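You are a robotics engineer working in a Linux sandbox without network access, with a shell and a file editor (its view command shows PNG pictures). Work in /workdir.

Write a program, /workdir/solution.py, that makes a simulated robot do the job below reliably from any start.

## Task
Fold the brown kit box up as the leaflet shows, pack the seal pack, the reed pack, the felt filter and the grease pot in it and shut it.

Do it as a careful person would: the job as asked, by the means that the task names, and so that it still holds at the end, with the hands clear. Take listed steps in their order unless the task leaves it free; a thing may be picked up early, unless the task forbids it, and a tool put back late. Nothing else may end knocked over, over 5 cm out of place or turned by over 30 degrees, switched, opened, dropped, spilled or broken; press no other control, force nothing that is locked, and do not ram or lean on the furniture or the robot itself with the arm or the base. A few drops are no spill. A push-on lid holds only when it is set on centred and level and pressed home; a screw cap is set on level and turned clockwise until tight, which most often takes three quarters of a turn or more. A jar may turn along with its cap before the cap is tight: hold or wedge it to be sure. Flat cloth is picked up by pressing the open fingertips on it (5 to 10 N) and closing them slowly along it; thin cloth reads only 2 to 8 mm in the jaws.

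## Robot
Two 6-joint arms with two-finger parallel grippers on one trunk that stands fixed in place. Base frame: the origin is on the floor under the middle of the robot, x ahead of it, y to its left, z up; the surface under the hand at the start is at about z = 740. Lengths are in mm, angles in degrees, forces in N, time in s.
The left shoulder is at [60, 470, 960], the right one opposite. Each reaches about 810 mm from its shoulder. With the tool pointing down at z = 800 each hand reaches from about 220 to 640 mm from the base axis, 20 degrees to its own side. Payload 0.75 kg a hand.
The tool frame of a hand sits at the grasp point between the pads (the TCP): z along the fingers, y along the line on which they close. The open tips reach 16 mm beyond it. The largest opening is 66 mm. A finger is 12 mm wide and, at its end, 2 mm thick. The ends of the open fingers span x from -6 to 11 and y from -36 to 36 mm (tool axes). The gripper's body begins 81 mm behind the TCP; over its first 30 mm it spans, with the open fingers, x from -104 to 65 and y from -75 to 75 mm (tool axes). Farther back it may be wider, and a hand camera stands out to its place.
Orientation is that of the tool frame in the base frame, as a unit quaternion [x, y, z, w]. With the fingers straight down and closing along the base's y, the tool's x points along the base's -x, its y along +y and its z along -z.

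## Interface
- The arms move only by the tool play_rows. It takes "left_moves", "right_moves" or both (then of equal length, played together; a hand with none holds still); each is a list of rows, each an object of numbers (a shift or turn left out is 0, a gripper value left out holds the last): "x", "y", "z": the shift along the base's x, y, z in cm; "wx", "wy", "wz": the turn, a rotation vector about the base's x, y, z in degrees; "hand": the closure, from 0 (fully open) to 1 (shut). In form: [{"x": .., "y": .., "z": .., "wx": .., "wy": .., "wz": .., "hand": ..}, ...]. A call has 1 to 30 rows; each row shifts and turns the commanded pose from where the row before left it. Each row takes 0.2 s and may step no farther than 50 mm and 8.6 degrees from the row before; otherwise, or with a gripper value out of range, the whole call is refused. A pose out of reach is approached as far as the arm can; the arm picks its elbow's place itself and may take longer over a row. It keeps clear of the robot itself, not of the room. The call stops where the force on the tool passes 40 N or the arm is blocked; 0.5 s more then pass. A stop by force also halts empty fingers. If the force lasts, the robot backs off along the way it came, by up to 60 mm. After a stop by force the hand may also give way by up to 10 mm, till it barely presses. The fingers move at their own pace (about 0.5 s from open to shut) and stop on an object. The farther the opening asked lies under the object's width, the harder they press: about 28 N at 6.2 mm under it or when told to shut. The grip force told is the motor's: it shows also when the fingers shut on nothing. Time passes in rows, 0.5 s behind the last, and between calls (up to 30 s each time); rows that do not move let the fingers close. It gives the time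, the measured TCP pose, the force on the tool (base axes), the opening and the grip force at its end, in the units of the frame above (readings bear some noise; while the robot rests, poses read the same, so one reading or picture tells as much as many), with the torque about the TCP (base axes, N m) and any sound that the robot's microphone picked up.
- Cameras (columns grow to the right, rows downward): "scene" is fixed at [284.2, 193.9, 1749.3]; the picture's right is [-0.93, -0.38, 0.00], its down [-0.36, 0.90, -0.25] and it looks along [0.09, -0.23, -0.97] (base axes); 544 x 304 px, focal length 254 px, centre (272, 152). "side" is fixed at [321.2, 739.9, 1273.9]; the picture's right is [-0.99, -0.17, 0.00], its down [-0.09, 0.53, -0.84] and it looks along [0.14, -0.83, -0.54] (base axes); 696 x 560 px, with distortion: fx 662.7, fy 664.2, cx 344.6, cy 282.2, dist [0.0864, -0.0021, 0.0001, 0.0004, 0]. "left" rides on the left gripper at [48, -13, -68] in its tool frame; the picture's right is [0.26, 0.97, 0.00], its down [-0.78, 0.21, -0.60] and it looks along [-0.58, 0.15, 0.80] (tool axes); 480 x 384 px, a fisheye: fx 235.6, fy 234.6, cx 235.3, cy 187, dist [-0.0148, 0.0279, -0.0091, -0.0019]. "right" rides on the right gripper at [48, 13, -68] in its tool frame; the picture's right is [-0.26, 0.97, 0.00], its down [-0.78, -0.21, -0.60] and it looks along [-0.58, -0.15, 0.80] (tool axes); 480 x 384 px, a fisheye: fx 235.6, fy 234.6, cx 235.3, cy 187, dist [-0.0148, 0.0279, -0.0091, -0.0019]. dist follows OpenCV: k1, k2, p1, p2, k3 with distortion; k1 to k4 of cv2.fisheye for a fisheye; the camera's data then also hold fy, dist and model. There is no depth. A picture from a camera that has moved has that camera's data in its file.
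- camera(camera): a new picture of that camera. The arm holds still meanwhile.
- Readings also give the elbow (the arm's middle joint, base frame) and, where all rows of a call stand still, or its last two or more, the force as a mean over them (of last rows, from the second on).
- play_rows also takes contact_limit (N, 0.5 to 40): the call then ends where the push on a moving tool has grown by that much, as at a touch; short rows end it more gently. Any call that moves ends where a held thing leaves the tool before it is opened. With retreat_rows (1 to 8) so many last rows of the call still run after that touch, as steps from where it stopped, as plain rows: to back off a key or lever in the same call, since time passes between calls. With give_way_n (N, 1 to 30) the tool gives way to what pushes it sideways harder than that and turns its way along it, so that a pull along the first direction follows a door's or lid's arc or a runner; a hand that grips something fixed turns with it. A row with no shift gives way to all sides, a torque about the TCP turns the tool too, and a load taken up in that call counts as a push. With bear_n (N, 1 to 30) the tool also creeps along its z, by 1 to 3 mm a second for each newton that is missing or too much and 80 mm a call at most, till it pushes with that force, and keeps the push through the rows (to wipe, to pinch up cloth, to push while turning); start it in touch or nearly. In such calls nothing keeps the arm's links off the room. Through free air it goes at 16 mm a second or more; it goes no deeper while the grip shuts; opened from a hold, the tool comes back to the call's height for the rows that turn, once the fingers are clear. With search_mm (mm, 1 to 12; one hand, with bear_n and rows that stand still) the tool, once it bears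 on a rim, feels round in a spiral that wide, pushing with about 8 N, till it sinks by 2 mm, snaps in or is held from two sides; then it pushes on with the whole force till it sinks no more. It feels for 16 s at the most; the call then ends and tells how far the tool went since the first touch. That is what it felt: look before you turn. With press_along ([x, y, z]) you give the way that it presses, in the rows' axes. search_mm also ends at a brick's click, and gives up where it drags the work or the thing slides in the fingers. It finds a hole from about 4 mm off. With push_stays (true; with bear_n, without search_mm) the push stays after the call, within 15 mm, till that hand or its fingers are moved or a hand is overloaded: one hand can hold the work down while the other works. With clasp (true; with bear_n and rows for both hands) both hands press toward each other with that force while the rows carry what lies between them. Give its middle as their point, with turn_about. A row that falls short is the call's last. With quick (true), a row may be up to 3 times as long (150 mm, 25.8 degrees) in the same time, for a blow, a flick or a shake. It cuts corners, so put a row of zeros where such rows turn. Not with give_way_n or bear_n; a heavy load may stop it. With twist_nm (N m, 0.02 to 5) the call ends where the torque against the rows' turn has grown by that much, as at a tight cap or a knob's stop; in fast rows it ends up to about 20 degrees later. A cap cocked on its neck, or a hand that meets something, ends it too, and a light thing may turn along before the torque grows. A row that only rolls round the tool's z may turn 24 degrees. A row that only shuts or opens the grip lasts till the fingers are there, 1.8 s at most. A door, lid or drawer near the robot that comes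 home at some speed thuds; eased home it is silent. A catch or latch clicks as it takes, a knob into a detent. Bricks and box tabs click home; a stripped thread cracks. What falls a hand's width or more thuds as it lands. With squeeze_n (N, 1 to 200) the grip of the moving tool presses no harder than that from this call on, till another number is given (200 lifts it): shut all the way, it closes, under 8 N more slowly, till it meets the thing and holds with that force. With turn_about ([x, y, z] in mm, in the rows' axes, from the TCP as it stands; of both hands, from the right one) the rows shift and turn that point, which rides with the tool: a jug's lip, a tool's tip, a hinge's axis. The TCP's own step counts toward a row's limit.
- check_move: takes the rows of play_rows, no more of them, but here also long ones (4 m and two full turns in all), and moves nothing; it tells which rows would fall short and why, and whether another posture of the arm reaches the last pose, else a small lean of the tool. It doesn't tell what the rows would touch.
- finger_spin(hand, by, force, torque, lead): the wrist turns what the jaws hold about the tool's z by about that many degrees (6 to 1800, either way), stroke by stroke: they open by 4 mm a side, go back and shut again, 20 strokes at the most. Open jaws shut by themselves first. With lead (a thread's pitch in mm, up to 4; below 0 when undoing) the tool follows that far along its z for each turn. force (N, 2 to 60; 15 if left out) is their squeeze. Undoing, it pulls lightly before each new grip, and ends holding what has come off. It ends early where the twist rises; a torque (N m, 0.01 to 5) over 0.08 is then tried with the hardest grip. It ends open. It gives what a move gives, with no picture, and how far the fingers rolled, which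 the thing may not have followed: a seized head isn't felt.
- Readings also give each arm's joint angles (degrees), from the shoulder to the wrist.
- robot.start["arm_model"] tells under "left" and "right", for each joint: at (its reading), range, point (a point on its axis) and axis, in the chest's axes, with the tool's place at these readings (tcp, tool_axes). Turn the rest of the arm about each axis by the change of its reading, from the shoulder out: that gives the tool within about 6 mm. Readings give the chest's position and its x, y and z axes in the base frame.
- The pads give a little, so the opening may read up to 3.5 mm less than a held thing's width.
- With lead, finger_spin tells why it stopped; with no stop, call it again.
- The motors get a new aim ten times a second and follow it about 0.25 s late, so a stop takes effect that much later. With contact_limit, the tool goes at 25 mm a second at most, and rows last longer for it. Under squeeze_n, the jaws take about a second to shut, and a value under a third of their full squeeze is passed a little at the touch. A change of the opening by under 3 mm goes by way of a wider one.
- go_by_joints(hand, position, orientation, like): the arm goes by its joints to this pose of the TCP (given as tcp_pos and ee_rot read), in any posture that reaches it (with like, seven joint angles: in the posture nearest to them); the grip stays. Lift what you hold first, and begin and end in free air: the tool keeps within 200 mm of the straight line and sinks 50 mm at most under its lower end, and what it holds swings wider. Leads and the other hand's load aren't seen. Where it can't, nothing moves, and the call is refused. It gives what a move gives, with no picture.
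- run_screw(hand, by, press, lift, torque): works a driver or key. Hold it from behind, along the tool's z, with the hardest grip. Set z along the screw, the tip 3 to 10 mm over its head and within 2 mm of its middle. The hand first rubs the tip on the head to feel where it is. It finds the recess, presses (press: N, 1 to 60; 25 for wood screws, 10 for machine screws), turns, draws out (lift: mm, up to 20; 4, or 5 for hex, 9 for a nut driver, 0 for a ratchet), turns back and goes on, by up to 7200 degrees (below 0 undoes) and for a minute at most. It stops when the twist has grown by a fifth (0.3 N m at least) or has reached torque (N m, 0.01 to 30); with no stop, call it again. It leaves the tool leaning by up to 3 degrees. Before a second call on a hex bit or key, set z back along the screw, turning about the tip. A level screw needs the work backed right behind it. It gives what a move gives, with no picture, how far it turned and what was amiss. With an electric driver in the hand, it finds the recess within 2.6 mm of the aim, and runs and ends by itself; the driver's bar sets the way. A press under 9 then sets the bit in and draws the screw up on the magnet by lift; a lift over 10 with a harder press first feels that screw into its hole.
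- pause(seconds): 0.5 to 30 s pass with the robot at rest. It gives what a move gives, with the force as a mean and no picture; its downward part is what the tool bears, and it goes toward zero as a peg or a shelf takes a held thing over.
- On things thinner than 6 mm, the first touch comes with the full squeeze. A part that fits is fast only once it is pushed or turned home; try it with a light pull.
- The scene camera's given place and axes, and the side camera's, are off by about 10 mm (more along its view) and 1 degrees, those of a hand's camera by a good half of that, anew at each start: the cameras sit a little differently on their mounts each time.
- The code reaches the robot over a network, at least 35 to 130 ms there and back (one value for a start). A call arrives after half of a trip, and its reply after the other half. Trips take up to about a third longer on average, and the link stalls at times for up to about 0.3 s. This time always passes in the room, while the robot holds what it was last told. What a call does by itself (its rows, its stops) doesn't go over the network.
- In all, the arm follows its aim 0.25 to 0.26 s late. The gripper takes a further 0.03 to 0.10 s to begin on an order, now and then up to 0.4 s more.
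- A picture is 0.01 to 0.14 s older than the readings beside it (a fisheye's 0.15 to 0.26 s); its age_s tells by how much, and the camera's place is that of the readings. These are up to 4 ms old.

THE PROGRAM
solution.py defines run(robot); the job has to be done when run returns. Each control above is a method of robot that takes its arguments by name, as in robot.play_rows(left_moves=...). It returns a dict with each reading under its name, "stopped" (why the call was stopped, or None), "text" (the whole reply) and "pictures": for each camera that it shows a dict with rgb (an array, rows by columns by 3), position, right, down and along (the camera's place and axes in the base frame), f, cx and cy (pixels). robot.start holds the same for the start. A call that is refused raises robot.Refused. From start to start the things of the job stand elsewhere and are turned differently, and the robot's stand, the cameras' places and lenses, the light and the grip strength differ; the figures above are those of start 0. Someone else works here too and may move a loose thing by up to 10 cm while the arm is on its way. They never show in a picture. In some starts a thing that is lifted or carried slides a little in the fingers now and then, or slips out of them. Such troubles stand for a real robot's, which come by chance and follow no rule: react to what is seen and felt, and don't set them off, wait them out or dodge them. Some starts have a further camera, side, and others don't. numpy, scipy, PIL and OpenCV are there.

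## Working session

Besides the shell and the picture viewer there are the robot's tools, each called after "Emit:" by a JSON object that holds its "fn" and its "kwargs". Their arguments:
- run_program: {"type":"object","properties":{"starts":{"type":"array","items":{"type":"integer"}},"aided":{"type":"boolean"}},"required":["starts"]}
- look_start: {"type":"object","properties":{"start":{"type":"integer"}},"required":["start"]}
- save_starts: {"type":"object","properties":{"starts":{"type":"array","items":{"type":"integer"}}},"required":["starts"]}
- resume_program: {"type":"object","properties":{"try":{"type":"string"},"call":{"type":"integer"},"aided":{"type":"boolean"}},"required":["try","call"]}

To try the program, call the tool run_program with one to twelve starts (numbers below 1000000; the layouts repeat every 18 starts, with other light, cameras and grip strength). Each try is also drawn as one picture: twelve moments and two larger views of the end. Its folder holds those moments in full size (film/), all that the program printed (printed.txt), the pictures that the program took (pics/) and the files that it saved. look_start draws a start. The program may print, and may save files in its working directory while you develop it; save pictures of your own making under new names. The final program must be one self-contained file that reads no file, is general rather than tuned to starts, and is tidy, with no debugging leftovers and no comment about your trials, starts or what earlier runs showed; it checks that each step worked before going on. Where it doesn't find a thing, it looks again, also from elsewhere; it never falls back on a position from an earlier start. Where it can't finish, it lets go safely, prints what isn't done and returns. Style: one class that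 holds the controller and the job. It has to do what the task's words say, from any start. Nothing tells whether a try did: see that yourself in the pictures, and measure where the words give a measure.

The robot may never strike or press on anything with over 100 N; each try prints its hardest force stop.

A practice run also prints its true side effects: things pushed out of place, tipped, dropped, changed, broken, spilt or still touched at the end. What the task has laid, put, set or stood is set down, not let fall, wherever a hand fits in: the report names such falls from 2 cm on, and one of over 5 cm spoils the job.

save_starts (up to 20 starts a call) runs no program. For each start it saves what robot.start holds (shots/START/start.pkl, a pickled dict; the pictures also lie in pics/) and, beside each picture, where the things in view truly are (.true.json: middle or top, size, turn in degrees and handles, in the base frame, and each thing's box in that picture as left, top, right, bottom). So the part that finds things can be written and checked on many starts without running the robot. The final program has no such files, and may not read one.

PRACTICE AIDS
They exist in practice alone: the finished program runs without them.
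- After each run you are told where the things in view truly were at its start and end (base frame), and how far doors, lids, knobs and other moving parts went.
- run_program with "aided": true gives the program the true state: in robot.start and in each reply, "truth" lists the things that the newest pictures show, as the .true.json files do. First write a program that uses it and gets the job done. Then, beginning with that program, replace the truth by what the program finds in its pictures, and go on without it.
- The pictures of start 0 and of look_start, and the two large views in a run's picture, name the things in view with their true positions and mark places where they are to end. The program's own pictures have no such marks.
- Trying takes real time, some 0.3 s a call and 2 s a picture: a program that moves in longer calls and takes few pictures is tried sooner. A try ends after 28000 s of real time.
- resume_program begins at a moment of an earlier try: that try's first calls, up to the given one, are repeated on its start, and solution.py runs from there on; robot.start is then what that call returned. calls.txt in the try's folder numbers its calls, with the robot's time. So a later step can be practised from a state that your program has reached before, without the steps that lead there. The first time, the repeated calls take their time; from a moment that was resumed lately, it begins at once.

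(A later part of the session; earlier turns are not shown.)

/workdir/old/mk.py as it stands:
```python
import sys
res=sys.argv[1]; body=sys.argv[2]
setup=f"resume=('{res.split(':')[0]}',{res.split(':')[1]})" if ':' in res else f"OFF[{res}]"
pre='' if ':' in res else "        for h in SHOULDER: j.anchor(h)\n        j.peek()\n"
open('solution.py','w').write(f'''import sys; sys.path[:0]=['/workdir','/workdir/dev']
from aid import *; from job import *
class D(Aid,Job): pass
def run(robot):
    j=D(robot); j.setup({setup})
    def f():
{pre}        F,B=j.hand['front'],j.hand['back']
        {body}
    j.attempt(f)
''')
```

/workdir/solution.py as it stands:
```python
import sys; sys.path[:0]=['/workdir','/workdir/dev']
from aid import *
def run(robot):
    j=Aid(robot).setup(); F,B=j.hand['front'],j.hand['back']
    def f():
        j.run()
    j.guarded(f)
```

```bash
cd /workdir; sed -n 760,1010p kit.py
```

```text
        known = np.r_[self.place, list(self.angles.values())]
        before, after = np.array([self.angles[name] for name in expected]), np.array(list(expected.values()), float)
        fits = [climb(match, np.r_[self.place, after + t * (before - after)], np.r_[8, 8, 3, [12] * len(after)], 3)
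                for t in ((0, 0.5, 1) if expected else (0,))]
        best = max(fits, key=lambda fit: fit[1])[0]
        start = np.r_[best[:3], list({**self.angles, **dict(zip(expected, best[3:]))}.values())]
        misses = self.fit_edges(views, apply, start, np.r_[20, 20, 5, [2.0] * len(self.angles)], (8, 4, 3))
        if len(misses) > 50 and np.median(misses) < 1.2 and self.box_shows(views):
            return True
        apply(known)
        return False

    def check_unmoved(self):
        """A glance from above before a hand comes down: someone else may have moved the box."""
        match = partial(self.box_match, [self.view("scene")])
        place, best = climb(match, self.place, [16, 16, 4], 3)
        if np.linalg.norm(place[:2] - self.place[:2]) > 12 and match(self.place) < 0.97 * best:
            self.place = place
            raise Setback("the box has been moved")

    def check_fold(self, expected, slack):
        self.look_at_box(expected)
        for name, angle in expected.items():
            if angle > 0 and self.angles[name] < angle - slack:
                raise Setback(f"the {name} stands at {self.angles[name]:.0f} degrees")

    # ------------------------------------------------------------ holding and moving the box
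    def hold(self, hand, u, v, fingers, camera, newtons=25):
        """Press the shut fingertips on flat card."""
        pose = within_reach(hand, self.pose([u, v, 5], fingers, camera))
        self.travel(hand, raised(pose, 70))
        self.check_unmoved()
        self.go(hand, *[pose._replace(push=-newtons * t * UP) for t in np.linspace(0, 1, 5)], step=9)

    def steady(self):
        """The front hand rests the backs of its fingers on the front wall."""
        hand, pose = self.hand["front"], self.pose([0, -58, 51], leaning(0, 56), -U)
        self.travel(hand, raised(pose, 35))
        self.check_unmoved()
        self.go(hand, *[pose._replace(push=-newtons * UP) for newtons in np.linspace(0, 18, 4)], step=9)

    def handles(self):
        """The ways in which a hand can take the box by an upright wall."""
        if self.latched:
            return [(self.hand["front"], partial(self.pose, [0, -78, 25], leaning(0, 0), -U))]
        return [(self.hand[end], partial(self.pose, [92 * s, 20 * t, 25], leaning(0, -28 * t), -t * V))
                for side, s in SIDES.items() for end, t in ENDS.items() if self.angles[f"{side} side"] > 70]

    def bring_box(self, station, tolerance=(8, 12, 3)):
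        """Slide the box to a station, or as near to it as a hand can take it."""
        def progress(handle):
            hand, at = handle
            return np.cumprod([self.leeway(hand, at(place=place)) > 0 and clearance(at(place=place), STAND) > 4 for place in way]).sum()

        for _ in range(3):
            way = np.linspace(self.place, self.station(*station), 11)
            handle = max(self.handles(), key=progress, default=None)
            if np.all(np.abs(way[-1] - way[0]) < tolerance) or not handle or progress(handle) < 3:
                return
            (hand, at), goal = handle, way[progress(handle) - 1]
            other = "left" if hand == "right" else "right"
            self.travel(other, home_pose(other), 220)
            self.travel(hand, raised(at(40), 50))
            self.check_unmoved()
            self.go(hand, at(40), at(40), at(0), at(0), at(0))
            self.place = goal
            self.go(hand, at(0), step=8, turn=2)
            self.go(hand, at(0), at(40), at(40), at(40))
            self.look_at_box()

    # ------------------------------------------------------------ folding
    def at_edge(self, name, along, fingers, camera, angle=0.0, strut=0.0, lift=0.0, below=0.0, beyond=0.0):
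        """Open jaws whose outer fingertip meets a panel's free edge, pushing along the panel and across it.

        `fingers` lists their direction at the start and, if that is another, once the panel is upright.
        """
        out = PANELS[name].out
        radial, normal = out * cos(angle) + UP * sin(angle), UP * cos(angle) - out * sin(angle)
        point = on_panel(name, {name: angle}, width(name), along) - below * (UP if angle < 90 else radial)
        way = fingers[0] + np.interp(angle, [30, 90], [0, 1]) * (fingers[-1] - fingers[0])
        return self.pose(point + beyond * out + UP, way, camera, OPEN, out, lift * normal - strut * radial)

    def lag(self, hand):
        return self.local(self.measured(hand).tip) - self.local(self.aimed(hand).tip)

    def engage(self, hand, at, preload):
        """Feel for the bench with the outer fingertip and slide it against the panel's edge. Gives the height felt."""
        self.go(hand, at(below=-12, beyond=8), at(beyond=8), at(beyond=8, lift=-5), step=7)
        height = np.clip(self.lag(hand)[2] - 0.5, -1, 3)
        self.go(hand, at(below=-height - 1, beyond=8),
                *[at(strut=strut, lift=-4, below=-height) for strut in (3, 3, preload / 2, preload)], step=3.5)
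        return height

    def prise(self, hand, name, at, upto=30, preload=16):
        """Break a flat panel's crease by lifting its edge with the friction of the fingertip."""
        self.travel(hand, at(below=-25, beyond=8))
        for _ in range(4):
            height = self.engage(hand, at, preload)
            self.go(hand, *[at(a, preload, min(5, a / 2), -height) for a in np.degrees(RISE / width(name)) if a < upto], step=9)
            caught = self.lag(hand) @ PANELS[name].out > -0.55 * preload
            self.go(hand, at(upto, preload / 2), at(upto), at(below=-width(name) * sin(upto), beyond=10))
            if caught:
                return
        raise Setback(f"the fingertip slips off the {name}")

    def fold_up(self, hand, name, at, upto, press, dwell):
        """Sweep a panel over with the outer finger and hold it there."""
        start = self.angles[name] - 30
        if self.angles[name] < 8:
            self.prise(hand, name, at)
        else:
            self.travel(hand, at(max(start, 0), below=-25, beyond=8))
        if start < 7:
            self.engage(hand, at, 13)
        self.go(hand, *[at(a, np.interp(a, [30, 70], [13, 0]), 4, np.interp(a, [7, 50], [6, 12]))
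                        for a in np.linspace(7, 70, 12) if a > start],
                *[at(a, 0, np.interp(a, [upto - 23, upto], [4, press]), 12) for a in np.linspace(70, upto, 12)], step=9)
        self.wait(dwell)
        self.go(hand, at(upto, below=12), at(0.8 * upto, below=12), at(0.55 * upto, below=10, beyond=4),
                at(0.55 * upto, below=-35, beyond=15), step=15)

    def fold_side(self):
        """Fold up a side that is still down, by the hand that has most room for it."""
        def edge(side, end):
            s, t = SIDES[side], ENDS[end]
            skew = about_z(6 * s * t)
            return partial(self.at_edge, f"{side} side", 42 * t, [skew @ leaning(-7 * s, -30 * t)], skew @ V * -t)

        def room(way):
            poses = [edge(*way)(angle, beyond=10) for angle in (0, 150)]
            return min(min(3 * self.leeway(self.hand[way[1]], pose), clearance(pose, STAND) - 15) for pose in poses)

        sides = [side for side in SIDES if self.angles[f"{side} side"] < 78]
        if sides:
            self.bring_box(FOR_SIDE[sides[0]])
            side, end = max(((side, end) for side in sides for end in ENDS), key=room)
            t = ENDS[end]
            self.hold(self.hand["back" if end == "front" else "front"], 0, 0, leaning(8, 30 * t), t * V)
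            self.fold_up(self.hand[end], f"{side} side", edge(side, end), upto=153, press=20, dwell=20)
            self.check_fold({f"{side} side": 91, f"{side} front ear": -30, f"{side} back ear": -30}, 12)

    def fold_ear(self, end, side):
        """Take an ear between the jaws and turn it about its crease."""
        hand, s, t, name = self.hand[end], SIDES[side], ENDS[end], f"{side} {end} ear"

        def at(angle, gap, push=0.0):
            point = partial(on_panel, name, {name: angle, f"{side} side": 88}, along=118 * s)
            grip = point(44, off=-1.5)
            camera = (point(0, off=-1.5) - grip) * [-s, -s, 0]
            return within_reach(hand, self.pose(grip, leaning(0, -4 * t), camera, gap, push=push * (point(44, off=-2.5) - grip)))

        if end == "front":
            self.bring_box(FOR_FRONT, (18, 20, 4))
            self.hold(self.hand["back"], 0, 100, leaning(8, -30), -V, 15)
        else:
            self.bring_box(FOR_LID)
            self.steady()
        start = min(max(self.angles[name] - 12, -22), 60)
        self.travel(hand, at(start, 60))
        self.go(hand, *[at(a, 12, 1.5) for a in np.linspace(start, 142, 12)], at(142, 5, 2), step=12, turn=7)
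        self.wait(15)
        self.go(hand, at(120, 20), at(100, 30), at(80, 30))
        self.check_fold({name: 85}, 20)

    def fold_front(self):
        self.bring_box(FOR_FRONT, (18, 20, 4))
        self.hold(self.hand["back"], 0, 52, leaning(8, -33), -V)
        self.raise_front()
        clicked = self.roll_front()
        self.check_fold({"front wall": 90, "wall top": 86, "inner wall": 93}, 18)
        if not clicked:
            raise Setback("the tabs did not click")
        self.latched = True

    def raise_front(self):
        """Prise up the inner wall's edge, slide the shut fingers under it and stand both walls up."""
        def under(angle, off=0.0, strut=0.0, push=2.0):
            radial, normal = UP * sin(angle) - V * cos(angle), UP * cos(angle) + V * sin(angle)
            lean = np.interp(angle, [6, 20], [38, 48])
            slope = max(angle, 90 - lean + FLARE)
            point = on_panel("front wall", {"front wall": angle}, 111) - (off + 2) * V + UP
            point -= np.interp(angle, [30, 75], [11, 24]) * (UP * sin(slope) - V * cos(slope))
            return self.pose(point, leaning(0, lean), -U, push=push * normal - strut * radial)

        hand = self.hand["front"]
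        self.prise(hand, "inner wall", partial(self.at_edge, "inner wall", 0, [leaning(0, 10)], -U), upto=45, preload=14)
        self.go(hand, under(20, 30, push=0), under(20, 30, push=0), under(6, 16, push=0), under(6, 16, push=-3), step=10)
        self.go(hand, *[under(a, strut=np.interp(a, [15, 45], [7, 0])) for a in np.linspace(6, 90, 16)], step=14)

    def roll_front(self):
        """Roll the inner wall over the ears, then pinch and press it till both tabs click."""
        def at(roll, gap):
            top = min(90, 0.85 * roll)
            point = partial(on_panel, "inner wall", {"front wall": 88, "wall top": top, "inner wall": roll - top})
            reach, push, pull = (np.interp(roll, [0, 40, 90, 120, 150], values) for values in
                                 ([30, 27, 16, 22, 36], [2, 5, 11, 9, 5], [0, 0, 0, 3, 1]))
            return self.pose(point(reach), leaning(0, min(48, (180 - roll) * 0.44)), -U, gap, V,
                             point(reach + pull, off=-push) - point(reach))

        def astride(v, z, lean, gap, push=(0, 0, 0)):
            return self.pose([0, v, z], leaning(0, lean), -U, gap, push=push)

        hand, self.heard = self.hand["front"], ""
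        self.go(hand, *[at(0, gap) for gap in np.linspace(0, OPEN, 12)], *[at(a, OPEN) for a in np.linspace(5, 90, 10)], step=12)
        self.go(hand, *[at(92, gap) for gap in np.linspace(OPEN, 30, 10)], *[at(a, 30) for a in np.linspace(98, 146, 7)], step=12)
        for _ in range(5):
            self.go(hand, astride(-68, 21, -8, 30, 3 * UP),
                    *[astride(-83 + gap / 2, 21, -6, gap, 4 * UP) for gap in (22, 22, 22, 15, 15, 15)],
                    *[astride(-78, 21, -2, 0, 4 * UP)] * 4)
            self.go(hand, astride(-78, 21, -2, 0, -8 * V), *[astride(-83, 21, -2, 20, -19 * V)] * 3)
            self.go(hand, astride(-83, 21, -2, 20, -19 * V - 10 * UP), astride(-83, 14, -2, 20, -19 * V - 21 * UP), step=2)
            if self.heard.count("click") >= 2:
                break
        self.go(hand, *[astride(-78, 17, 0, 36)] * 3)
        return self.heard.count("click") >= 2

    def fold_wing(self, side):
        s, name = SIDES[side], f"{side} wing"
        self.bring_box(FOR_LID)
        self.travel(self.hand["back"], self.pose([100 * s, 300, 90], leaning(0, -18), -V, OPEN))
        self.hold(self.hand["front"], -5 - 15 * s, 182, leaning(14, 31), V)
        at = partial(self.at_edge, name, 222, [leaning(-7 * s, -18 - 7 * s), leaning(-7 * s, -20 - 5 * s)], -V)
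        self.fold_up(self.hand["back"], name, at, upto=153, press=7, dwell=20)
        self.check_fold({name: 91}, 6)

    def fold_flap(self):
        self.bring_box(FOR_LID)
        self.travel(self.hand["back"], self.pose([0, 330, 90], leaning(0, -20), -V, OPEN))
        self.hold(self.hand["front"], 5, 192, leaning(14, 33), V)
        at = partial(self.at_edge, "flap", 0, [leaning(0, -9), leaning(0, -20)], -U)
        self.fold_up(self.hand["back"], "flap", at, upto=125, press=7, dwell=1)
        self.check_fold({"flap": 60}, 15)

    def fold_back(self):
        self.bring_box(FOR_LID)
        self.steady()
        if self.angles["back wall"] < 15:
            self.lift_lid()
        self.push_lid_up(15)
        self.wait(15)
        self.go(self.hand["back"], self.behind_lid(90, reach=30, off=220, push=0), step=25)
        self.rise(self.hand["back"], 230)
        self.check_fold({"back wall": 41, "lid": 0}, 20)

    def lift_lid(self):
        """Break the back wall's crease by lifting the lid at a wing, which may turn between the lightly shut jaws."""
        def at(angle, gap):
            point = on_panel("near wing", {"back wall": angle, "near wing": 90}, 30, 197, -1.5)
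            return self.pose(point, leaning(0, np.interp(angle, [0, 68], [-15, 8])), -V, gap)
```

```bash
cd /workdir; sed -n 1010,1263p kit.py; cat mk.py; cat dev/aid.py
```

```text
        hand = self.hand["back"]
        self.travel(hand, at(0, 36))
        self.go(hand, at(0, 0), at(0, 0), at(0, 0), squeeze_n=8)
        self.go(hand, *[at(a, 0) for a in np.linspace(0, 68, 18)])
        self.wait(10)
        self.go(hand, at(55, 0), at(42, 0), at(32, 0), at(32, 36), at(32, 36), raised(at(32, 36), 60), squeeze_n=200)

    def behind_lid(self, wall, lid=0.0, reach=153.0, under=0.0, off=0.0, push=1.5, lean=50.0, gap=0.0):
        """The back hand at the lid's outer face, `reach` from its crease; its tip goes `under` farther than that."""
        point = partial(on_panel, "lid", {"back wall": wall, "lid": lid}, reach)
        slope = max(wall + lid, 90 - lean + FLARE)
        return self.pose(point() + (off + 2) * V - under * (UP * sin(slope) + V * cos(slope)), leaning(0, -lean), -U, gap, -V,
                         point(off=-push) - point())

    def push_lid_up(self, start):
        hand = self.hand["back"]
        self.travel(hand, self.behind_lid(start, under=45, off=70), 215)
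        self.go(hand, *[self.behind_lid(a, under=np.interp(a, [15, 60, 90], [45, 60, 55])) for a in np.arange(start, 91, 4)], step=18)
        self.go(hand, self.behind_lid(90, reach=45, push=3), step=9)

    def shut(self):
        """The back hand swings the lid down while the front hand tucks the flap in behind the front wall."""
        def at(lid, push=5.0):
            return self.behind_lid(91, lid, np.interp(lid, [0, 40, 90], [45, 48, 60]), off=-2, push=push,
                                   lean=np.interp(lid, [40, 70, 90], [50, 30, 12]), gap=np.interp(lid, [0, 30], [0, OPEN]))

        def tuck(lid, flap, off=0.0, push=0.0):
            point = on_panel("flap", {"back wall": 90, "lid": lid, "flap": flap}, 26, 0, off)
            return self.pose(point, leaning(0, 56), -U, push=push * V)

        front, back = self.hand["front"], self.hand["back"]
        self.bring_box(FOR_LID)
        self.steady()
        self.push_lid_up(32)
        self.go(back, *[at(lid) for lid in np.arange(0, 56, 2.5)])
        self.rise(front, 70)
        self.go(front, self.pose([0, -130, 75], leaning(0, 56), -U))
        self.go(back, at(60), at(64), at(67))
        self.go(front, tuck(67, 90, 35), tuck(67, 90, 10), tuck(67, 105, 0, 6), step=6)
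        lids = np.linspace(67, 77, 6)
        self.move({front: [tuck(lid, 105, 0, 6) for lid in lids], back: [at(lid) for lid in lids]})
        self.go(front, self.pose([0, -110, 80], leaning(0, 56), -U))
        self.go(back, *[at(lid, 5 + (lid - 77) / 2) for lid in np.linspace(77, 92, 8)])
        self.wait(20)
        self.check_fold({"back wall": 88, "lid": 92, "flap": 88}, 6)

    # ------------------------------------------------------------ the things
    def note(self, name, views):
        """Note where a thing is, if one of these views shows it."""
        found = [find for view in views for find in spot(view, THINGS[name])]
        self.places.pop(name, None)
        if found:
            self.places[name] = max(found, key=lambda find: find[0])[1]
        return bool(found)

    def look_for(self, name, hand):
        self.wait(0.5)
        return self.note(name, [self.view(hand)])

    def search(self, name, near):
        """Look over the bench for a thing, beginning near a point."""
        for x, y, lean in sorted(LOOKOUTS, key=lambda lookout: np.hypot(lookout[0] + 50 - near[0], lookout[1] - near[1])):
            hand = self.hand_for(y)
            self.travel(hand, within_reach(hand, bench_pose([x, y, 220], leaning(lean, 0), -U, OPEN)), 220)
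            if self.look_for(name, hand):
                return
        raise Setback(f"the {name} is not to be seen")

    def hand_for(self, y):
        """The hand for this side of the bench; the other one gets out of its way."""
        hand, other = list(HANDS)[::1 if y > 0 else -1]
        if np.linalg.norm(self.aimed(other).tip - home_pose(other).tip) > 20:
            self.travel(other, home_pose(other), 220)
        return hand

    def obstacles(self, but):
        things = [thing_points(THINGS[name], place) for name, place in self.places.items() if name != but]
        return np.concatenate([STAND, self.box_points()[:, 0, 0], *things])

    def in_box(self, name):
        u, v, _ = self.local(thing_points(THINGS[name], self.places[name])).T
        return np.abs(u).max() < 81 and -65 < v.min() and v.max() < 72

    def grasp_for(self, name, hand):
        """The most upright grasp across a thing that the arm reaches and that touches nothing else."""
        thing, (x, y, yaw), obstacles = THINGS[name], self.places[name], self.obstacles(name)
        floor = CARD if np.all(np.abs(self.local([x, y, BENCH])) < 90) else 0
        rolls = {roll: 0 for roll in range(0, 180, 20 if is_round(thing) else 180)}
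        if not is_round(thing):
            rolls.update({90: 30} if thing.length < 60 else {-22: 15, 22: 15})
        now, options = self.aimed(hand).axes[:, 0], []
        for (roll, cost), flip, pitch, bank in product(rolls.items(), (0, 180), range(-40, 41, 4), (-10, -5, 0, 5, 10)):
            way = about_z(yaw + roll + flip)
            options.append((cost + abs(pitch) + 2.5 * abs(bank) + way[0, 0] - way[:, 0] @ now, way, pitch, bank))
        options.sort(key=lambda option: option[0])
        for gap, room in ((OPEN, 5), (min(thing.width + 12, OPEN), 1), (min(thing.width + 8, OPEN), -4)):
            for _, way, pitch, bank in options:
                tips = [x, y, floor + 5 + gap / 2 * sin(abs(bank))] + 6 * sin(pitch) * way[:, 0]
                pose = bench_pose(tips, way @ leaning(pitch, bank), way[:, 0], gap)
                if self.leeway(hand, pose) > 1 and min(clearance(raised(pose, up), obstacles) for up in (0, 40)) > room:
                    return pose
        raise Setback(f"no hand can get at the {name}")

    def pick(self, name):
        """Close in on a thing, looking as the hand goes, and take it. Gives the hand and its pose."""
        thing, height = THINGS[name], 90
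        if name not in self.places:
            self.search(name, self.aimed(min(HANDS, key=lambda hand: self.aimed(hand).tip[2])).tip)
        for _ in range(8):
            place = self.places[name]
            hand = self.hand_for(place[1])
            above = within_reach(hand, raised(self.grasp_for(name, hand), height))
            if height == 90:
                self.travel(hand, above, max(95, self.aimed(hand).tip[2] - BENCH))
            else:
                self.go(hand, above)
            if not self.look_for(name, hand):
                self.search(name, place)
                height = 90
                continue
            grasp = self.grasp_for(name, hand)
            if np.linalg.norm((grasp.tip - above.tip)[:2]) > 12 or np.linalg.norm(turn_between(above.axes, grasp.axes)) > 25:
                height = 90
            elif height == 90:
                height = 35
            else:
                break
        else:
            raise Setback(f"the {name} does not keep its place")
        self.go(hand, raised(grasp, 25), grasp, grasp, step=6)
        grasp = grasp._replace(gap=0)
        self.go(hand, grasp, grasp, grasp, grasp)
        if not thing.width - 8 < self.measured(hand).gap < thing.length + 2:
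            self.release(hand, thing)
            raise Setback(f"the {name} is not between the fingers")
        self.carrying = hand, grasp, thing
        return hand, grasp

    def check_held(self):
        hand, _, thing = self.carrying
        if self.measured(hand).gap < thing.width / 2:
            raise Setback("it slipped out of the fingers")

    def set_down(self, pose):
        hand, _, thing = self.carrying
        self.check_held()
        self.go(hand, raised(pose, 10), step=10)
        self.go(hand, pose, pose._replace(push=-3 * UP), step=3)
        self.release(hand, thing)

    def release(self, hand, thing):
        self.carrying, now = None, self.aimed(hand)
        self.go(hand, *[Pose(now.tip, now.axes, min(max(thing.width, self.measured(hand).gap) + 10, OPEN))] * 4)
        self.rise(hand)

    def put_back(self):
        if self.carrying:
            hand, grasp, _ = self.carrying
            try:
                self.check_held()
                self.travel(hand, raised(grasp, 20), 75)
                self.set_down(grasp)
            finally:
                self.carrying = None

    def work_zone(self):
        """Points that the box and the hands will sweep over from now on."""
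        origin, axes = self.frame(self.station(*FOR_LID))
        lanes = origin + np.arange(-350, 451, 20)[:, None] * axes[:, 1]
        ways = np.concatenate([np.linspace(self.place, self.station(*station), 5) for station in FOR_SIDE.values()])
        return np.concatenate([lanes, *[self.box_points(place)[::3, 0, 0] for place in ways]])[:, :2]

    def set_aside(self, name, hand, grasp):
        """Put the thing in the hand on a free part of the bench where it can be taken from straight above."""
        zone, (x, y, yaw) = self.work_zone(), self.places[name]
        others = [place[:2] for other, place in self.places.items() if other != name]
        spots = [np.array(point) for point in product(range(330, 600, 15), range(-560, 561, 15))]
        for goal in sorted(spots, key=lambda point: np.hypot(*(point - [x, y]))):
            if (np.hypot(*(goal - SHOULDER[hand][:2])) > 545 or np.hypot(*(zone - goal).T).min() < THINGS[name].length / 2 + 55
                    or any(np.hypot(*(other - goal)) < 100 for other in others)):
                continue
            for turn in (0, 30, -30, 60, -60, 90, -90):
                way = about_z(turn)
                pose = Pose(np.r_[goal, 0] + way @ (grasp.tip - [x, y, 0]), way @ grasp.axes, 0)
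                if self.leeway(hand, pose) > 3 and clearance(pose._replace(gap=OPEN), self.obstacles(name)) > 10:
                    self.travel(hand, raised(pose, 25), 40)
                    self.set_down(pose)
                    self.places[name] = np.r_[goal, yaw + turn]
                    if not self.look_for(name, hand):
                        self.search(name, goal)
                    return
        raise Setback(f"there is no free place for the {name}")

    def make_room(self):
        """Set aside the things that are in the way, and fetch those that lie too far out."""
        for name in THINGS:
            if name not in self.places:
                self.search(name, self.place)
        for name, thing in THINGS.items():
            place = self.places[name][:2]
            if (np.hypot(*(self.work_zone() - place).T).min() < thing.length / 2 + 40
                    or min(np.hypot(*(shoulder[:2] - place)) for shoulder in SHOULDER.values()) > 610):
                self.set_aside(name, *self.pick(name))

    def pack(self, name):
        thing = THINGS[name]
        self.bring_box(FOR_PACKING, (10, 20, 6))
        for _ in range(3):
            hand, grasp = self.pick(name)
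            if grasp.axes[2, 2] < -cos(9) and self.measured(hand).gap < thing.width + 1:
                break
            self.set_aside(name, hand, grasp)
        else:
            raise Setback(f"the {name} cannot be taken from above")
        slot = self.pose([-self.lid_side * thing.slot[0], thing.slot[1], CARD + 5], leaning(0, 0), -V)
        self.travel(hand, within_reach(hand, raised(slot, 67)), 75)
        self.check_held()
        self.check_unmoved()
        goal = within_reach(hand, slot._replace(tip=slot.tip - self.slid(hand, thing) * slot.axes[:, 0]))
        self.go(hand, raised(goal, 55))
        self.set_down(goal)
        if not self.look_for(name, hand):
            self.search(name, slot.tip)
        askew = not is_round(thing) and abs(cos(self.places[name][2] - self.place[2])) > sin(15)
        if askew or np.abs(self.places[name] - slot.tip)[:2].max() > 7:
            raise Setback(f"the {name} does not lie at its place in the box")

    def slid(self, hand, thing):
        """How far along the fingers' width the thing in the hand is off their middle."""
        view, (tip, axes) = self.view(hand), self.measured(hand)[:2]
        evidence, yaw = thing_evidence(view, thing), np.degrees(np.arctan2(axes[1, 0], axes[0, 0]))

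        def match(shift):
            x, y, z = tip + shift * axes[:, 0]
            return evidence[thing_cover(view, thing, [x, y, yaw], z - BENCH - 4)].mean()

        return max(range(-20, 21), key=match)

    def check_packing(self):
        """Look at all things once more, since putting one in may have disturbed another."""
        views = []
        for s in HANDS.values():
            hand = self.hand_for(s)
            above = bench_pose([self.place[0] - 10, self.place[1] + 25 * s, 140], leaning(0, 0), -U, OPEN)
            self.travel(hand, within_reach(hand, above), 140)
            self.wait(0.5)
            views.append(self.view(hand))
        for name in [name for name in THINGS if not (self.note(name, views) and self.in_box(name))]:
            self.pack(name)


def run(robot):
    KitBoxJob(robot).run()
import sys
# mk.py [run:call] "setup keywords" ["code"]
a=sys.argv[1:];res=a.pop(0).split(':') if a and ':' in a[0] and 'start' in a[0] else None
kw=','.join(([f"resume=('{res[0]}',{res[1]})"] if res else [])+[k for k in a[:1] if k])
open('/workdir/solution.py','w').write(f'''import sys; sys.path[:0]=['/workdir','/workdir/dev']
from aid import *
def run(robot):
    j=Aid(robot).setup({kw}); F,B=j.hand['front'],j.hand['back']
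    def f():
        {a[1] if len(a)>1 else 'j.run()'}
    j.guarded(f)
''')
"""Development wrapper round kit.py: logging against the truth, snapshots for resuming."""
import sys,pickle,copy,traceback,inspect,os,time
sys.path[:0]=['/workdir','/workdir/dev']
import kit; from kit import *
np.set_printoptions(precision=1,suppress=True,linewidth=200)
class Count:
    def __init__(s,robot,job): s.r=robot; s.n=0; s.start=robot.start; s.Refused=robot.Refused; s.job=job
    def __getattr__(s,k):
        def f(**a):
            s.n+=1; o=getattr(s.r,k)(**a)
            if k=='camera': s.job.got(o)
            return o
        return f
SKIP=('robot','sim','logf','snaps','frames','data','first','last','peeks')
class Aid(KitBoxJob):
    sim=None; first=0; last=99; peeks=()
    def setup(s,resume=None,log='log.txt',**k):
        s.robot=Count(s.robot,s); s.logf=open(log,'w') if log else sys.stdout; s.snaps={}; s.frames=[]; s.true={}; s.data=[]; s.tp={}; s.stepno=0; kit.print=lambda *a:s.say('@ PRINT',*a); s.__dict__.update(k)
        if resume:
            s.__dict__.update(pickle.load(open(f'/workdir/runs/{resume[0]}/snaps.pkl','rb'))[resume[1]]); s.robot.n=resume[1]; s.first=s.stepno
        return s
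    def canon(s,n):
        n=n.replace('brown kit box ','').replace('lid wing','wing').replace('lid flap','flap');a,b=('far','near')[::s.lid_side]
        return n.replace('right',a).replace('left',b)
    def got(s,o):
        for t in o.get('truth',[]):
            if 'now' in t: s.true[s.canon(t['name'])]=(float(t['now']),s.robot.n)
            elif t['name'] in THINGS or t['name']=='brown kit box':
                n=t['name'];p=np.array([*t['centre'][:2],t['yaw'],t['centre'][2]-BENCH,t.get('tilt',0)],float)
                if n in s.tp and np.hypot(*(p-s.tp[n])[:2])>15: s.say('  > jump',s.robot.n,s.where(),n,s.tp[n],p)
                s.tp[n]=p
    def tbox(s):
        p=s.tp.get('brown kit box',np.zeros(3))[:3].copy(); p[2]=(p[2]+(180 if s.lid_side>0 else 0))%360-180; return p
    def say(s,*a): print(*a,file=s.logf,flush=True)
    def state(s): return copy.deepcopy({k:({a:b for a,b in v.items() if a!='pictures'} if k=='reading' else v) for k,v in s.__dict__.items() if k not in SKIP})
    def where(s):
        f=[f for f in inspect.stack(0) if f.filename.endswith('kit.py') and f.function not in('play','move','go','swing','<lambda>','view','<listcomp>')]; return f'{f[0].function}:{f[0].lineno}' if f else '-'
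    def steps(s): return super().steps()[s.first:s.last]
    def attempt(s,what,step):
        names=[w for w,_ in super().steps()]; s.stepno=names.index(what) if what in names else 99
        def f():
            s.snaps[s.robot.n]=s.state(); s.say(f"@{s.stepno} #{s.robot.n} {s.reading['clock']:.0f}s {what}")
            try: step()
            except Exception: s.say('@  at',' '.join(f'{f.name}:{f.lineno}' for f in traceback.extract_tb(sys.exc_info()[2]) if f.filename.endswith('kit.py')),'#',s.robot.n); raise
        return super().attempt(what,f)
    def play(s,tracks,**o):
        try: super().play(tracks,**o)
        except Setback as e:
            for h,t in tracks.items(): s.say('  range',h,np.min([q for q,*_ in t],0),np.max([q for q,*_ in t],0))
            raise
        finally:
            w=s.where();A=s.frame()[1]
            for h in tracks:
                m=s.measured(h);s.say(f"#{s.robot.n} {w} {'F' if h==s.hand['front'] else 'B'}",s.local(m.tip).round(),'e',(m.tip-s.aimed(h).tip)@A,'f',(s.reading[h+'_wrist_force']@A).round(),f'g{m.gap:.1f}')
                if min(q[4] for q,*_ in tracks[h])<16: s.say('  !! J5',w,h,round(min(q[4] for q,*_ in tracks[h])))
            x=[l for l in s.reading['text'].split('\n') if l and not l.startswith(('left_','right_','chest','clock','stops so')) and 'joints allow' not in l]
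            if x: s.say('  **',x)
            if s.sim:
                bad={f'{a}/{b}':round(f) for (a,b),f in s.sim.hits.items() if 'finger' not in a or 'finger' in b or s.sim.own[s.sim.gn.index(b)] or b=='plate'}; s.sim.hits={}
                if bad: s.say('  !! HIT',w,bad)
                s.frames.append((f'{s.robot.n} {w}',s.sim.d.qpos.copy()))
            else:
                s.snaps[s.robot.n]=s.state()
                if w.split(':')[0] in s.peeks: s.peek()
    def peek(s,cam='scene'):
        old=dict(s.true); s.robot.camera(camera=cam)
        s.say('   >>',s.tbox(),*[f'{k} {v[0]:.0f},' for k,v in s.true.items() if abs(v[0]-old.get(k,[0])[0])>.7])
    def view(s,camera):
        v=super().view(camera); v.n=s.robot.n; return v
    def keep(s,kind,views,*a): s.data.append((kind,s.state(),[(v.n,v.camera,{**v.lens,'rgb':cv2.imencode('.png',v.lens['rgb'])[1]},v.joints) for v in views],*a))
    def fit_errors(s,views):
        s.keep('cal',views)
        try: super().fit_errors(views)
        finally: s.say('@  cal',s.place,s.place-s.tbox())
    def track(s,views,expected):
        s.keep('track',views,expected); ok=super().track(views,expected); T={k:v[0] for k,v in s.true.items() if v[1]>s.robot.n-4}
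        s.say('@  box',*([] if ok else['LOST']),s.place.round(),*([s.place-s.tbox()] if s.tp else[]),*[f'{k} {a:.0f}/{T.get(k,np.nan):.0f}' for k,a in s.angles.items() if k in expected or abs(a-T.get(k,a))>7]); return ok
    def note(s,name,views):
        if len(views)==1: s.keep('note',views,name)
        ok=super().note(name,views); t=s.tp.get(name,np.zeros(5))
        s.say('  thing',s.robot.n,name,*([s.places[name],(s.places[name]-t[:3]+90)%180-90] if ok else['NONE']),t[3:]); return ok
    def slid(s,*a): d=super().slid(*a); s.say('  slid',d); return d
    def guarded(s,f):
        try: f()
        except Exception: s.say('@ CRASH',traceback.format_exc()[-900:])
        s.say('@ end',s.robot.n,s.reading['clock'],round(time.process_time()))
        if not s.sim:
            for n in ('snaps','data'): pickle.dump(getattr(s,n),open(n+'.pkl','wb'))
```

```bash
cd /workdir; python3 mk.py ""; cat solution.py; python3 -c "import kit"; cat S; ls runs | tail -5; df -h /workdir | tail -1
```

```text
import sys; sys.path[:0]=['/workdir','/workdir/dev']
from aid import *
def run(robot):
    j=Aid(robot).setup(); F,B=j.hand['front'],j.hand['back']
    def f():
        j.run()
    j.guarded(f)
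#!/bin/bash
# S run start [pattern]
grep -v '^#' /workdir/runs/$1_start$2/log.txt | grep -E "${3:-.}" | sed 's/  */ /g; s/\. /  /g; s/\.\]/]/g; s/  */ /g; s/stopped in row.*(\(.*\) hand): the force.*/FORCE \1/' | cut -c1-${4:-150}
050_start3
050_start7
051_start12
051_start3
051_start9
/dev/vda        252G  2.4G   79G   3% /
```

Emit:
{"fn": "run_program", "kwargs": {"starts": [19,20,23,24,26,28,31,32,33,35,21,29], "aided": true}}

```text
start 19: the program ran to its end; ended at 1345 s after 593 calls; force stops 0; side effects: none; picture: runs/052_start19/film.png
truly, at the start (base frame, mm): brown kit box middle [398.0, -40.0, 741.0], turned -22.0 degrees; seal pack middle [467.0, 407.0, 750.0], turned -3.0 degrees; brown kit box inside top [398.0, -38.0, 743.0], turned -22.0 degrees; reed pack middle [597.0, 326.0, 749.0], turned 60.0 degrees; felt filter middle [548.0, -276.0, 750.0], turned -87.0 degrees; grease pot middle [426.0, -414.0, 750.0], turned 105.0 degrees; brown kit box left back ear middle [329.0, 104.0, 741.0], turned to 0.0 degrees (shut 90.0, open 0.0); brown kit box front wall middle [357.0, -140.0, 741.0], turned to -0.0 degrees (shut 90.0, open 0.0); brown kit box left lid wing middle [379.0, 200.0, 741.0], turned to 0.0 degrees (shut 90.0, open 0.0); brown kit box wall top middle [345.0, -168.0, 741.0], turned to -0.0 degrees (shut 90.0, open 0.0); brown kit box inner wall middle [334.0, -195.0, 741.0], turned to -0.0 degrees (shut 90.0, open 0.0); brown kit box left front ear middle [248.0, -95.0, 741.0], turned to -0.0 degrees (shut 90.0, open 0.0); brown kit box back wall middle [439.0, 60.0, 741.0], turned to -0.0 degrees (shut 90.0, open 0.0); brown kit box left side middle [288.0, 5.0, 741.0], turned to 0.0 degrees (shut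 90.0, open 0.0); brown kit box lid middle [478.0, 156.0, 741.0], turned to 0.0 degrees (shut 90.0, open 0.0); brown kit box right front ear middle [466.0, -184.0, 741.0], turned to -0.0 degrees (shut 90.0, open 0.0)
truly, at the end (base frame, mm): brown kit box middle [431.0, -63.0, 741.0], turned 0.0 degrees; seal pack middle [401.0, -92.0, 753.0], turned 93.0 degrees; brown kit box inside top [431.0, -61.0, 743.0], turned 0.0 degrees; reed pack middle [470.0, -91.0, 752.0], turned 89.0 degrees; felt filter middle [471.0, -25.0, 753.0], turned 8.0 degrees; grease pot middle [409.0, -26.0, 753.0], turned 179.0 degrees; brown kit box wall top middle [430.0, -141.0, 794.0], turned to 91.5 degrees (shut 90.0, open 0.0); brown kit box left front ear middle [368.0, -141.0, 768.0], turned to 89.6 degrees (shut 90.0, open 0.0); brown kit box front wall middle [430.0, -145.0, 768.0], turned to 89.5 degrees (shut 90.0, open 0.0); brown kit box inner wall middle [430.0, -138.0, 768.0], turned to 87.7 degrees (shut 90.0, open 0.0); brown kit box lid flap middle [430.0, -133.0, 772.0], turned to 87.2 degrees (shut 90.0, open 0.0); brown kit box right front ear middle [492.0, -142.0, 768.0], turned to 89.6 degrees (shut 90.0, open 0.0)
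truly, parts that move: brown kit box left back ear turns from 90 (shut) to 0 (open) degrees: 0 at the start, -36 to 145.5 on the way, 89.5 at the end; brown kit box front wall turns from 90 (shut) to 0 (open) degrees: -0 at the start, -0 to 90.5 on the way, 89.5 at the end; brown kit box left lid wing turns from 90 (shut) to 0 (open) degrees: 0 at the start, 0 to 157 on the way, 88.5 at the end; brown kit box wall top turns from 90 (shut) to 0 (open) degrees: -0 at the start, -0.7 to 98.3 on the way, 91.5 at the end; brown kit box inner wall turns from 90 (shut) to 0 (open) degrees: -0 at the start, -0.6 to 112.1 on the way, 87.7 at the end; brown kit box left front ear turns from 90 (shut) to 0 (open) degrees: -0 at the start, -36 to 143.9 on the way, 89.6 at the end; brown kit box back wall turns from 90 (shut) to 0 (open) degrees: -0 at the start, -0.5 to 90.5 on the way, 87.6 at the end; brown kit box left side turns from 90 (shut) to 0 (open) degrees: 0 at the start, 0 to 148.7 on the way, 89.6 at the end

start 20: the program ran to its end; ended at 1045 s after 472 calls; force stops 1, the hardest at 40 N; side effects: none; picture: runs/052_start20/film.png
truly, at the start (base frame, mm): brown kit box middle [423.0, 137.0, 741.0], turned 15.0 degrees; seal pack middle [637.0, 420.0, 750.0], turned 41.0 degrees; brown kit box inside top [423.0, 138.0, 743.0], turned 15.0 degrees; reed pack middle [538.0, 430.0, 749.0], turned -24.0 degrees; felt filter middle [304.0, -209.0, 750.0], turned -97.0 degrees; grease pot middle [460.0, -230.0, 750.0], turned 149.0 degrees; brown kit box back wall middle [395.0, 241.0, 741.0], turned to -0.0 degrees (shut 90.0, open 0.0); brown kit box lid middle [368.0, 341.0, 741.0], turned to 0.0 degrees (shut 90.0, open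 0.0); brown kit box left lid wing middle [263.0, 315.0, 741.0], turned to 0.0 degrees (shut 90.0, open 0.0); brown kit box left back ear middle [281.0, 209.0, 741.0], turned to 0.0 degrees (shut 90.0, open 0.0); brown kit box right lid wing middle [470.0, 372.0, 741.0], turned to 0.0 degrees (shut 90.0, open 0.0); brown kit box lid flap middle [342.0, 435.0, 741.0], turned to 0.0 degrees (shut 90.0, open 0.0); brown kit box right back ear middle [509.0, 272.0, 741.0], turned to 0.0 degrees (shut 90.0, open 0.0); brown kit box left side middle [309.0, 106.0, 741.0], turned to 0.0 degrees (shut 90.0, open 0.0); brown kit box right side middle [537.0, 168.0, 741.0], turned to 0.0 degrees (shut 90.0, open 0.0); brown kit box left front ear middle [338.0, 2.0, 741.0], turned to -0.0 degrees (shut 90.0, open 0.0)
truly, at the end (base frame, mm): brown kit box middle [451.0, -54.0, 741.0], turned 0.0 degrees; seal pack middle [637.0, 420.0, 750.0], turned 41.0 degrees; brown kit box inside top [451.0, -52.0, 743.0], turned 0.0 degrees; reed pack middle [554.0, 476.0, 749.0], turned -24.0 degrees; felt filter middle [349.0, -335.0, 750.0], turned -92.0 degrees; grease pot middle [529.0, -319.0, 750.0], turned 149.0 degrees; brown kit box lid flap middle [452.0, 256.0, 741.0], turned to 0.0 degrees (shut 90.0, open 0.0); brown kit box wall top middle [450.0, -168.0, 786.0], turned to 52.5 degrees (shut 90.0, open 0.0); brown kit box inner wall middle [451.0, -145.0, 802.0], turned to 47.5 degrees (shut 90.0, open 0.0); brown kit box left lid wing middle [344.0, 161.0, 742.0], turned to 0.1 degrees (shut 90.0, open 0.0); brown kit box left front ear middle [385.0, -134.0, 772.0], turned to 84.4 degrees (shut 90.0, open 0.0); brown kit box front wall middle [451.0, -152.0, 762.0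], turned to 50.2 degrees (shut 90.0, open 0.0); brown kit box lid middle [452.0, 158.0, 742.0], turned to -0.1 degrees (shut 90.0, open 0.0); brown kit box right front ear middle [512.0, -133.0, 768.0], turned to 88.0 degrees (shut 90.0, open 0.0); brown kit box right lid wing middle [559.0, 161.0, 742.0], turned to 0.0 degrees (shut 90.0, open 0.0)
truly, parts that move: brown kit box back wall turns from 90 (shut) to 0 (open) degrees: -0 at the start, -0.1 to 2.3 on the way, 0.1 at the end; brown kit box lid turns from 90 (shut) to 0 (open) degrees: 0 at the start, -0.2 to 0.2 on the way, -0.1 at the end; brown kit box left lid wing turns from 90 (shut) to 0 (open) degrees: 0 at the start, 0 to 0.3 on the way, 0.1 at the end; brown kit box left back ear turns from 90 (shut) to 0 (open) degrees: 0 at the start, -34.6 to 0.2 on the way, -16.1 at the end; brown kit box right lid wing turns from 90 (shut) to 0 (open) degrees: 0 at the start, 0 to 0.1 on the way, 0 at the end; brown kit box lid flap turns from 90 (shut) to 0 (open) degrees: 0 at the start, 0 to 0 on the way, 0 at the end; brown kit box right back ear turns from 90 (shut) to 0 (open) degrees: 0 at the start, -63.5 to 0 on the way, -34.8 at the end; brown kit box left side turns from 90 (shut) to 0 (open) degrees: 0 at the start, 0 to 148.4 on the way, 82.6 at the end

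start 23: the program ran to its end; ended at 1001 s after 457 calls; force stops 3, the hardest at 40 N; side effects: none; picture: runs/052_start23/film.png
truly, at the start (base frame, mm): brown kit box middle [411.0, -28.0, 741.0], turned -20.0 degrees; seal pack middle [407.0, 456.0, 750.0], turned -9.0 degrees; brown kit box inside top [412.0, -26.0, 743.0], turned -20.0 degrees; reed pack middle [360.0, 333.0, 749.0], turned 130.0 degrees; felt filter middle [503.0, -375.0, 750.0], turned -106.0 degrees; grease pot middle [436.0, -301.0, 750.0], turned 111.0 degrees; brown kit box left back ear middle [338.0, 114.0, 741.0], turned to 0.0 degrees (shut 90.0, open 0.0); brown kit box left lid wing middle [385.0, 211.0, 741.0], turned to 0.0 degrees (shut 90.0, open 0.0); brown kit box left side middle [300.0, 14.0, 741.0], turned to 0.0 degrees (shut 90.0, open 0.0); brown kit box back wall middle [449.0, 74.0, 741.0], turned to -0.0 degrees (shut 90.0, open 0.0); brown kit box lid middle [485.0, 170.0, 741.0], turned to 0.0 degrees (shut 90.0, open 0.0); brown kit box wall top middle [363.0, -157.0, 741.0], turned to -0.0 degrees (shut 90.0, open 0.0); brown kit box inner wall middle [352.0, -185.0, 741.0], turned to -0.0 degrees (shut 90.0, open 0.0); brown kit box front wall middle [373.0, -129.0, 741.0], turned to -0.0 degrees (shut 90.0, open 0.0); brown kit box left front ear middle [263.0, -87.0, 741.0], turned to -0.0 degrees (shut 90.0, open 0.0); brown kit box lid flap middle [519.0, 262.0, 741.0], turned to 0.0 degrees (shut 90.0, open 0.0)
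truly, at the end (base frame, mm): brown kit box middle [453.0, -58.0, 741.0], turned 1.0 degrees; seal pack middle [407.0, 456.0, 750.0], turned -9.0 degrees; brown kit box inside top [453.0, -57.0, 743.0], turned 1.0 degrees; reed pack middle [332.0, 371.0, 749.0], turned 130.0 degrees; felt filter middle [503.0, -375.0, 750.0], turned -106.0 degrees; grease pot middle [344.0, -335.0, 750.0], turned 110.0 degrees; brown kit box lid flap middle [450.0, 251.0, 742.0], turned to 0.0 degrees (shut 90.0, open 0.0); brown kit box wall top middle [455.0, -174.0, 786.0], turned to 48.2 degrees (shut 90.0, open 0.0); brown kit box inner wall middle [454.0, -156.0, 808.0], turned to 34.1 degrees (shut 90.0, open 0.0); brown kit box left lid wing middle [343.0, 155.0, 742.0], turned to 0.2 degrees (shut 90.0, open 0.0); brown kit box left front ear middle [389.0, -140.0, 770.0], turned to 85.3 degrees (shut 90.0, open 0.0); brown kit box front wall middle [454.0, -157.0, 762.0], turned to 49.8 degrees (shut 90.0, open 0.0); brown kit box lid middle [451.0, 153.0, 742.0], turned to -0.1 degrees (shut 90.0, open 0.0); brown kit box right front ear middle [518.0, -138.0, 769.0], turned to 85.3 degrees (shut 90.0, open 0.0); brown kit box right lid wing middle [558.0, 157.0, 742.0], turned to 0.0 degrees (shut 90.0, open 0.0)
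truly, parts that move: brown kit box left back ear turns from 90 (shut) to 0 (open) degrees: 0 at the start, -46.8 to 0.2 on the way, -23.4 at the end; brown kit box left lid wing turns from 90 (shut) to 0 (open) degrees: 0 at the start, 0 to 0.3 on the way, 0.2 at the end; brown kit box left side turns from 90 (shut) to 0 (open) degrees: 0 at the start, 0 to 151.4 on the way, 85 at the end; brown kit box back wall turns from 90 (shut) to 0 (open) degrees: -0 at the start, -0.2 to 2 on the way, 0.1 at the end; brown kit box lid turns from 90 (shut) to 0 (open) degrees: 0 at the start, -0.2 to 0.1 on the way, -0.1 at the end; brown kit box wall top turns from 90 (shut) to 0 (open) degrees: -0 at the start, -0.7 to 97.1 on the way, 48.2 at the end; brown kit box inner wall turns from 90 (shut) to 0 (open) degrees: -0 at the start, -0.6 to 71.3 on the way, 34.1 at the end; brown kit box front wall turns from 90 (shut) to 0 (open) degrees: -0 at the start, -0.1 to 88.9 on the way, 49.8 at the end

start 24: the program ran to its end; ended at 1051 s after 468 calls; force stops 2, the hardest at 40 N; side effects: none; picture: runs/052_start24/film.png
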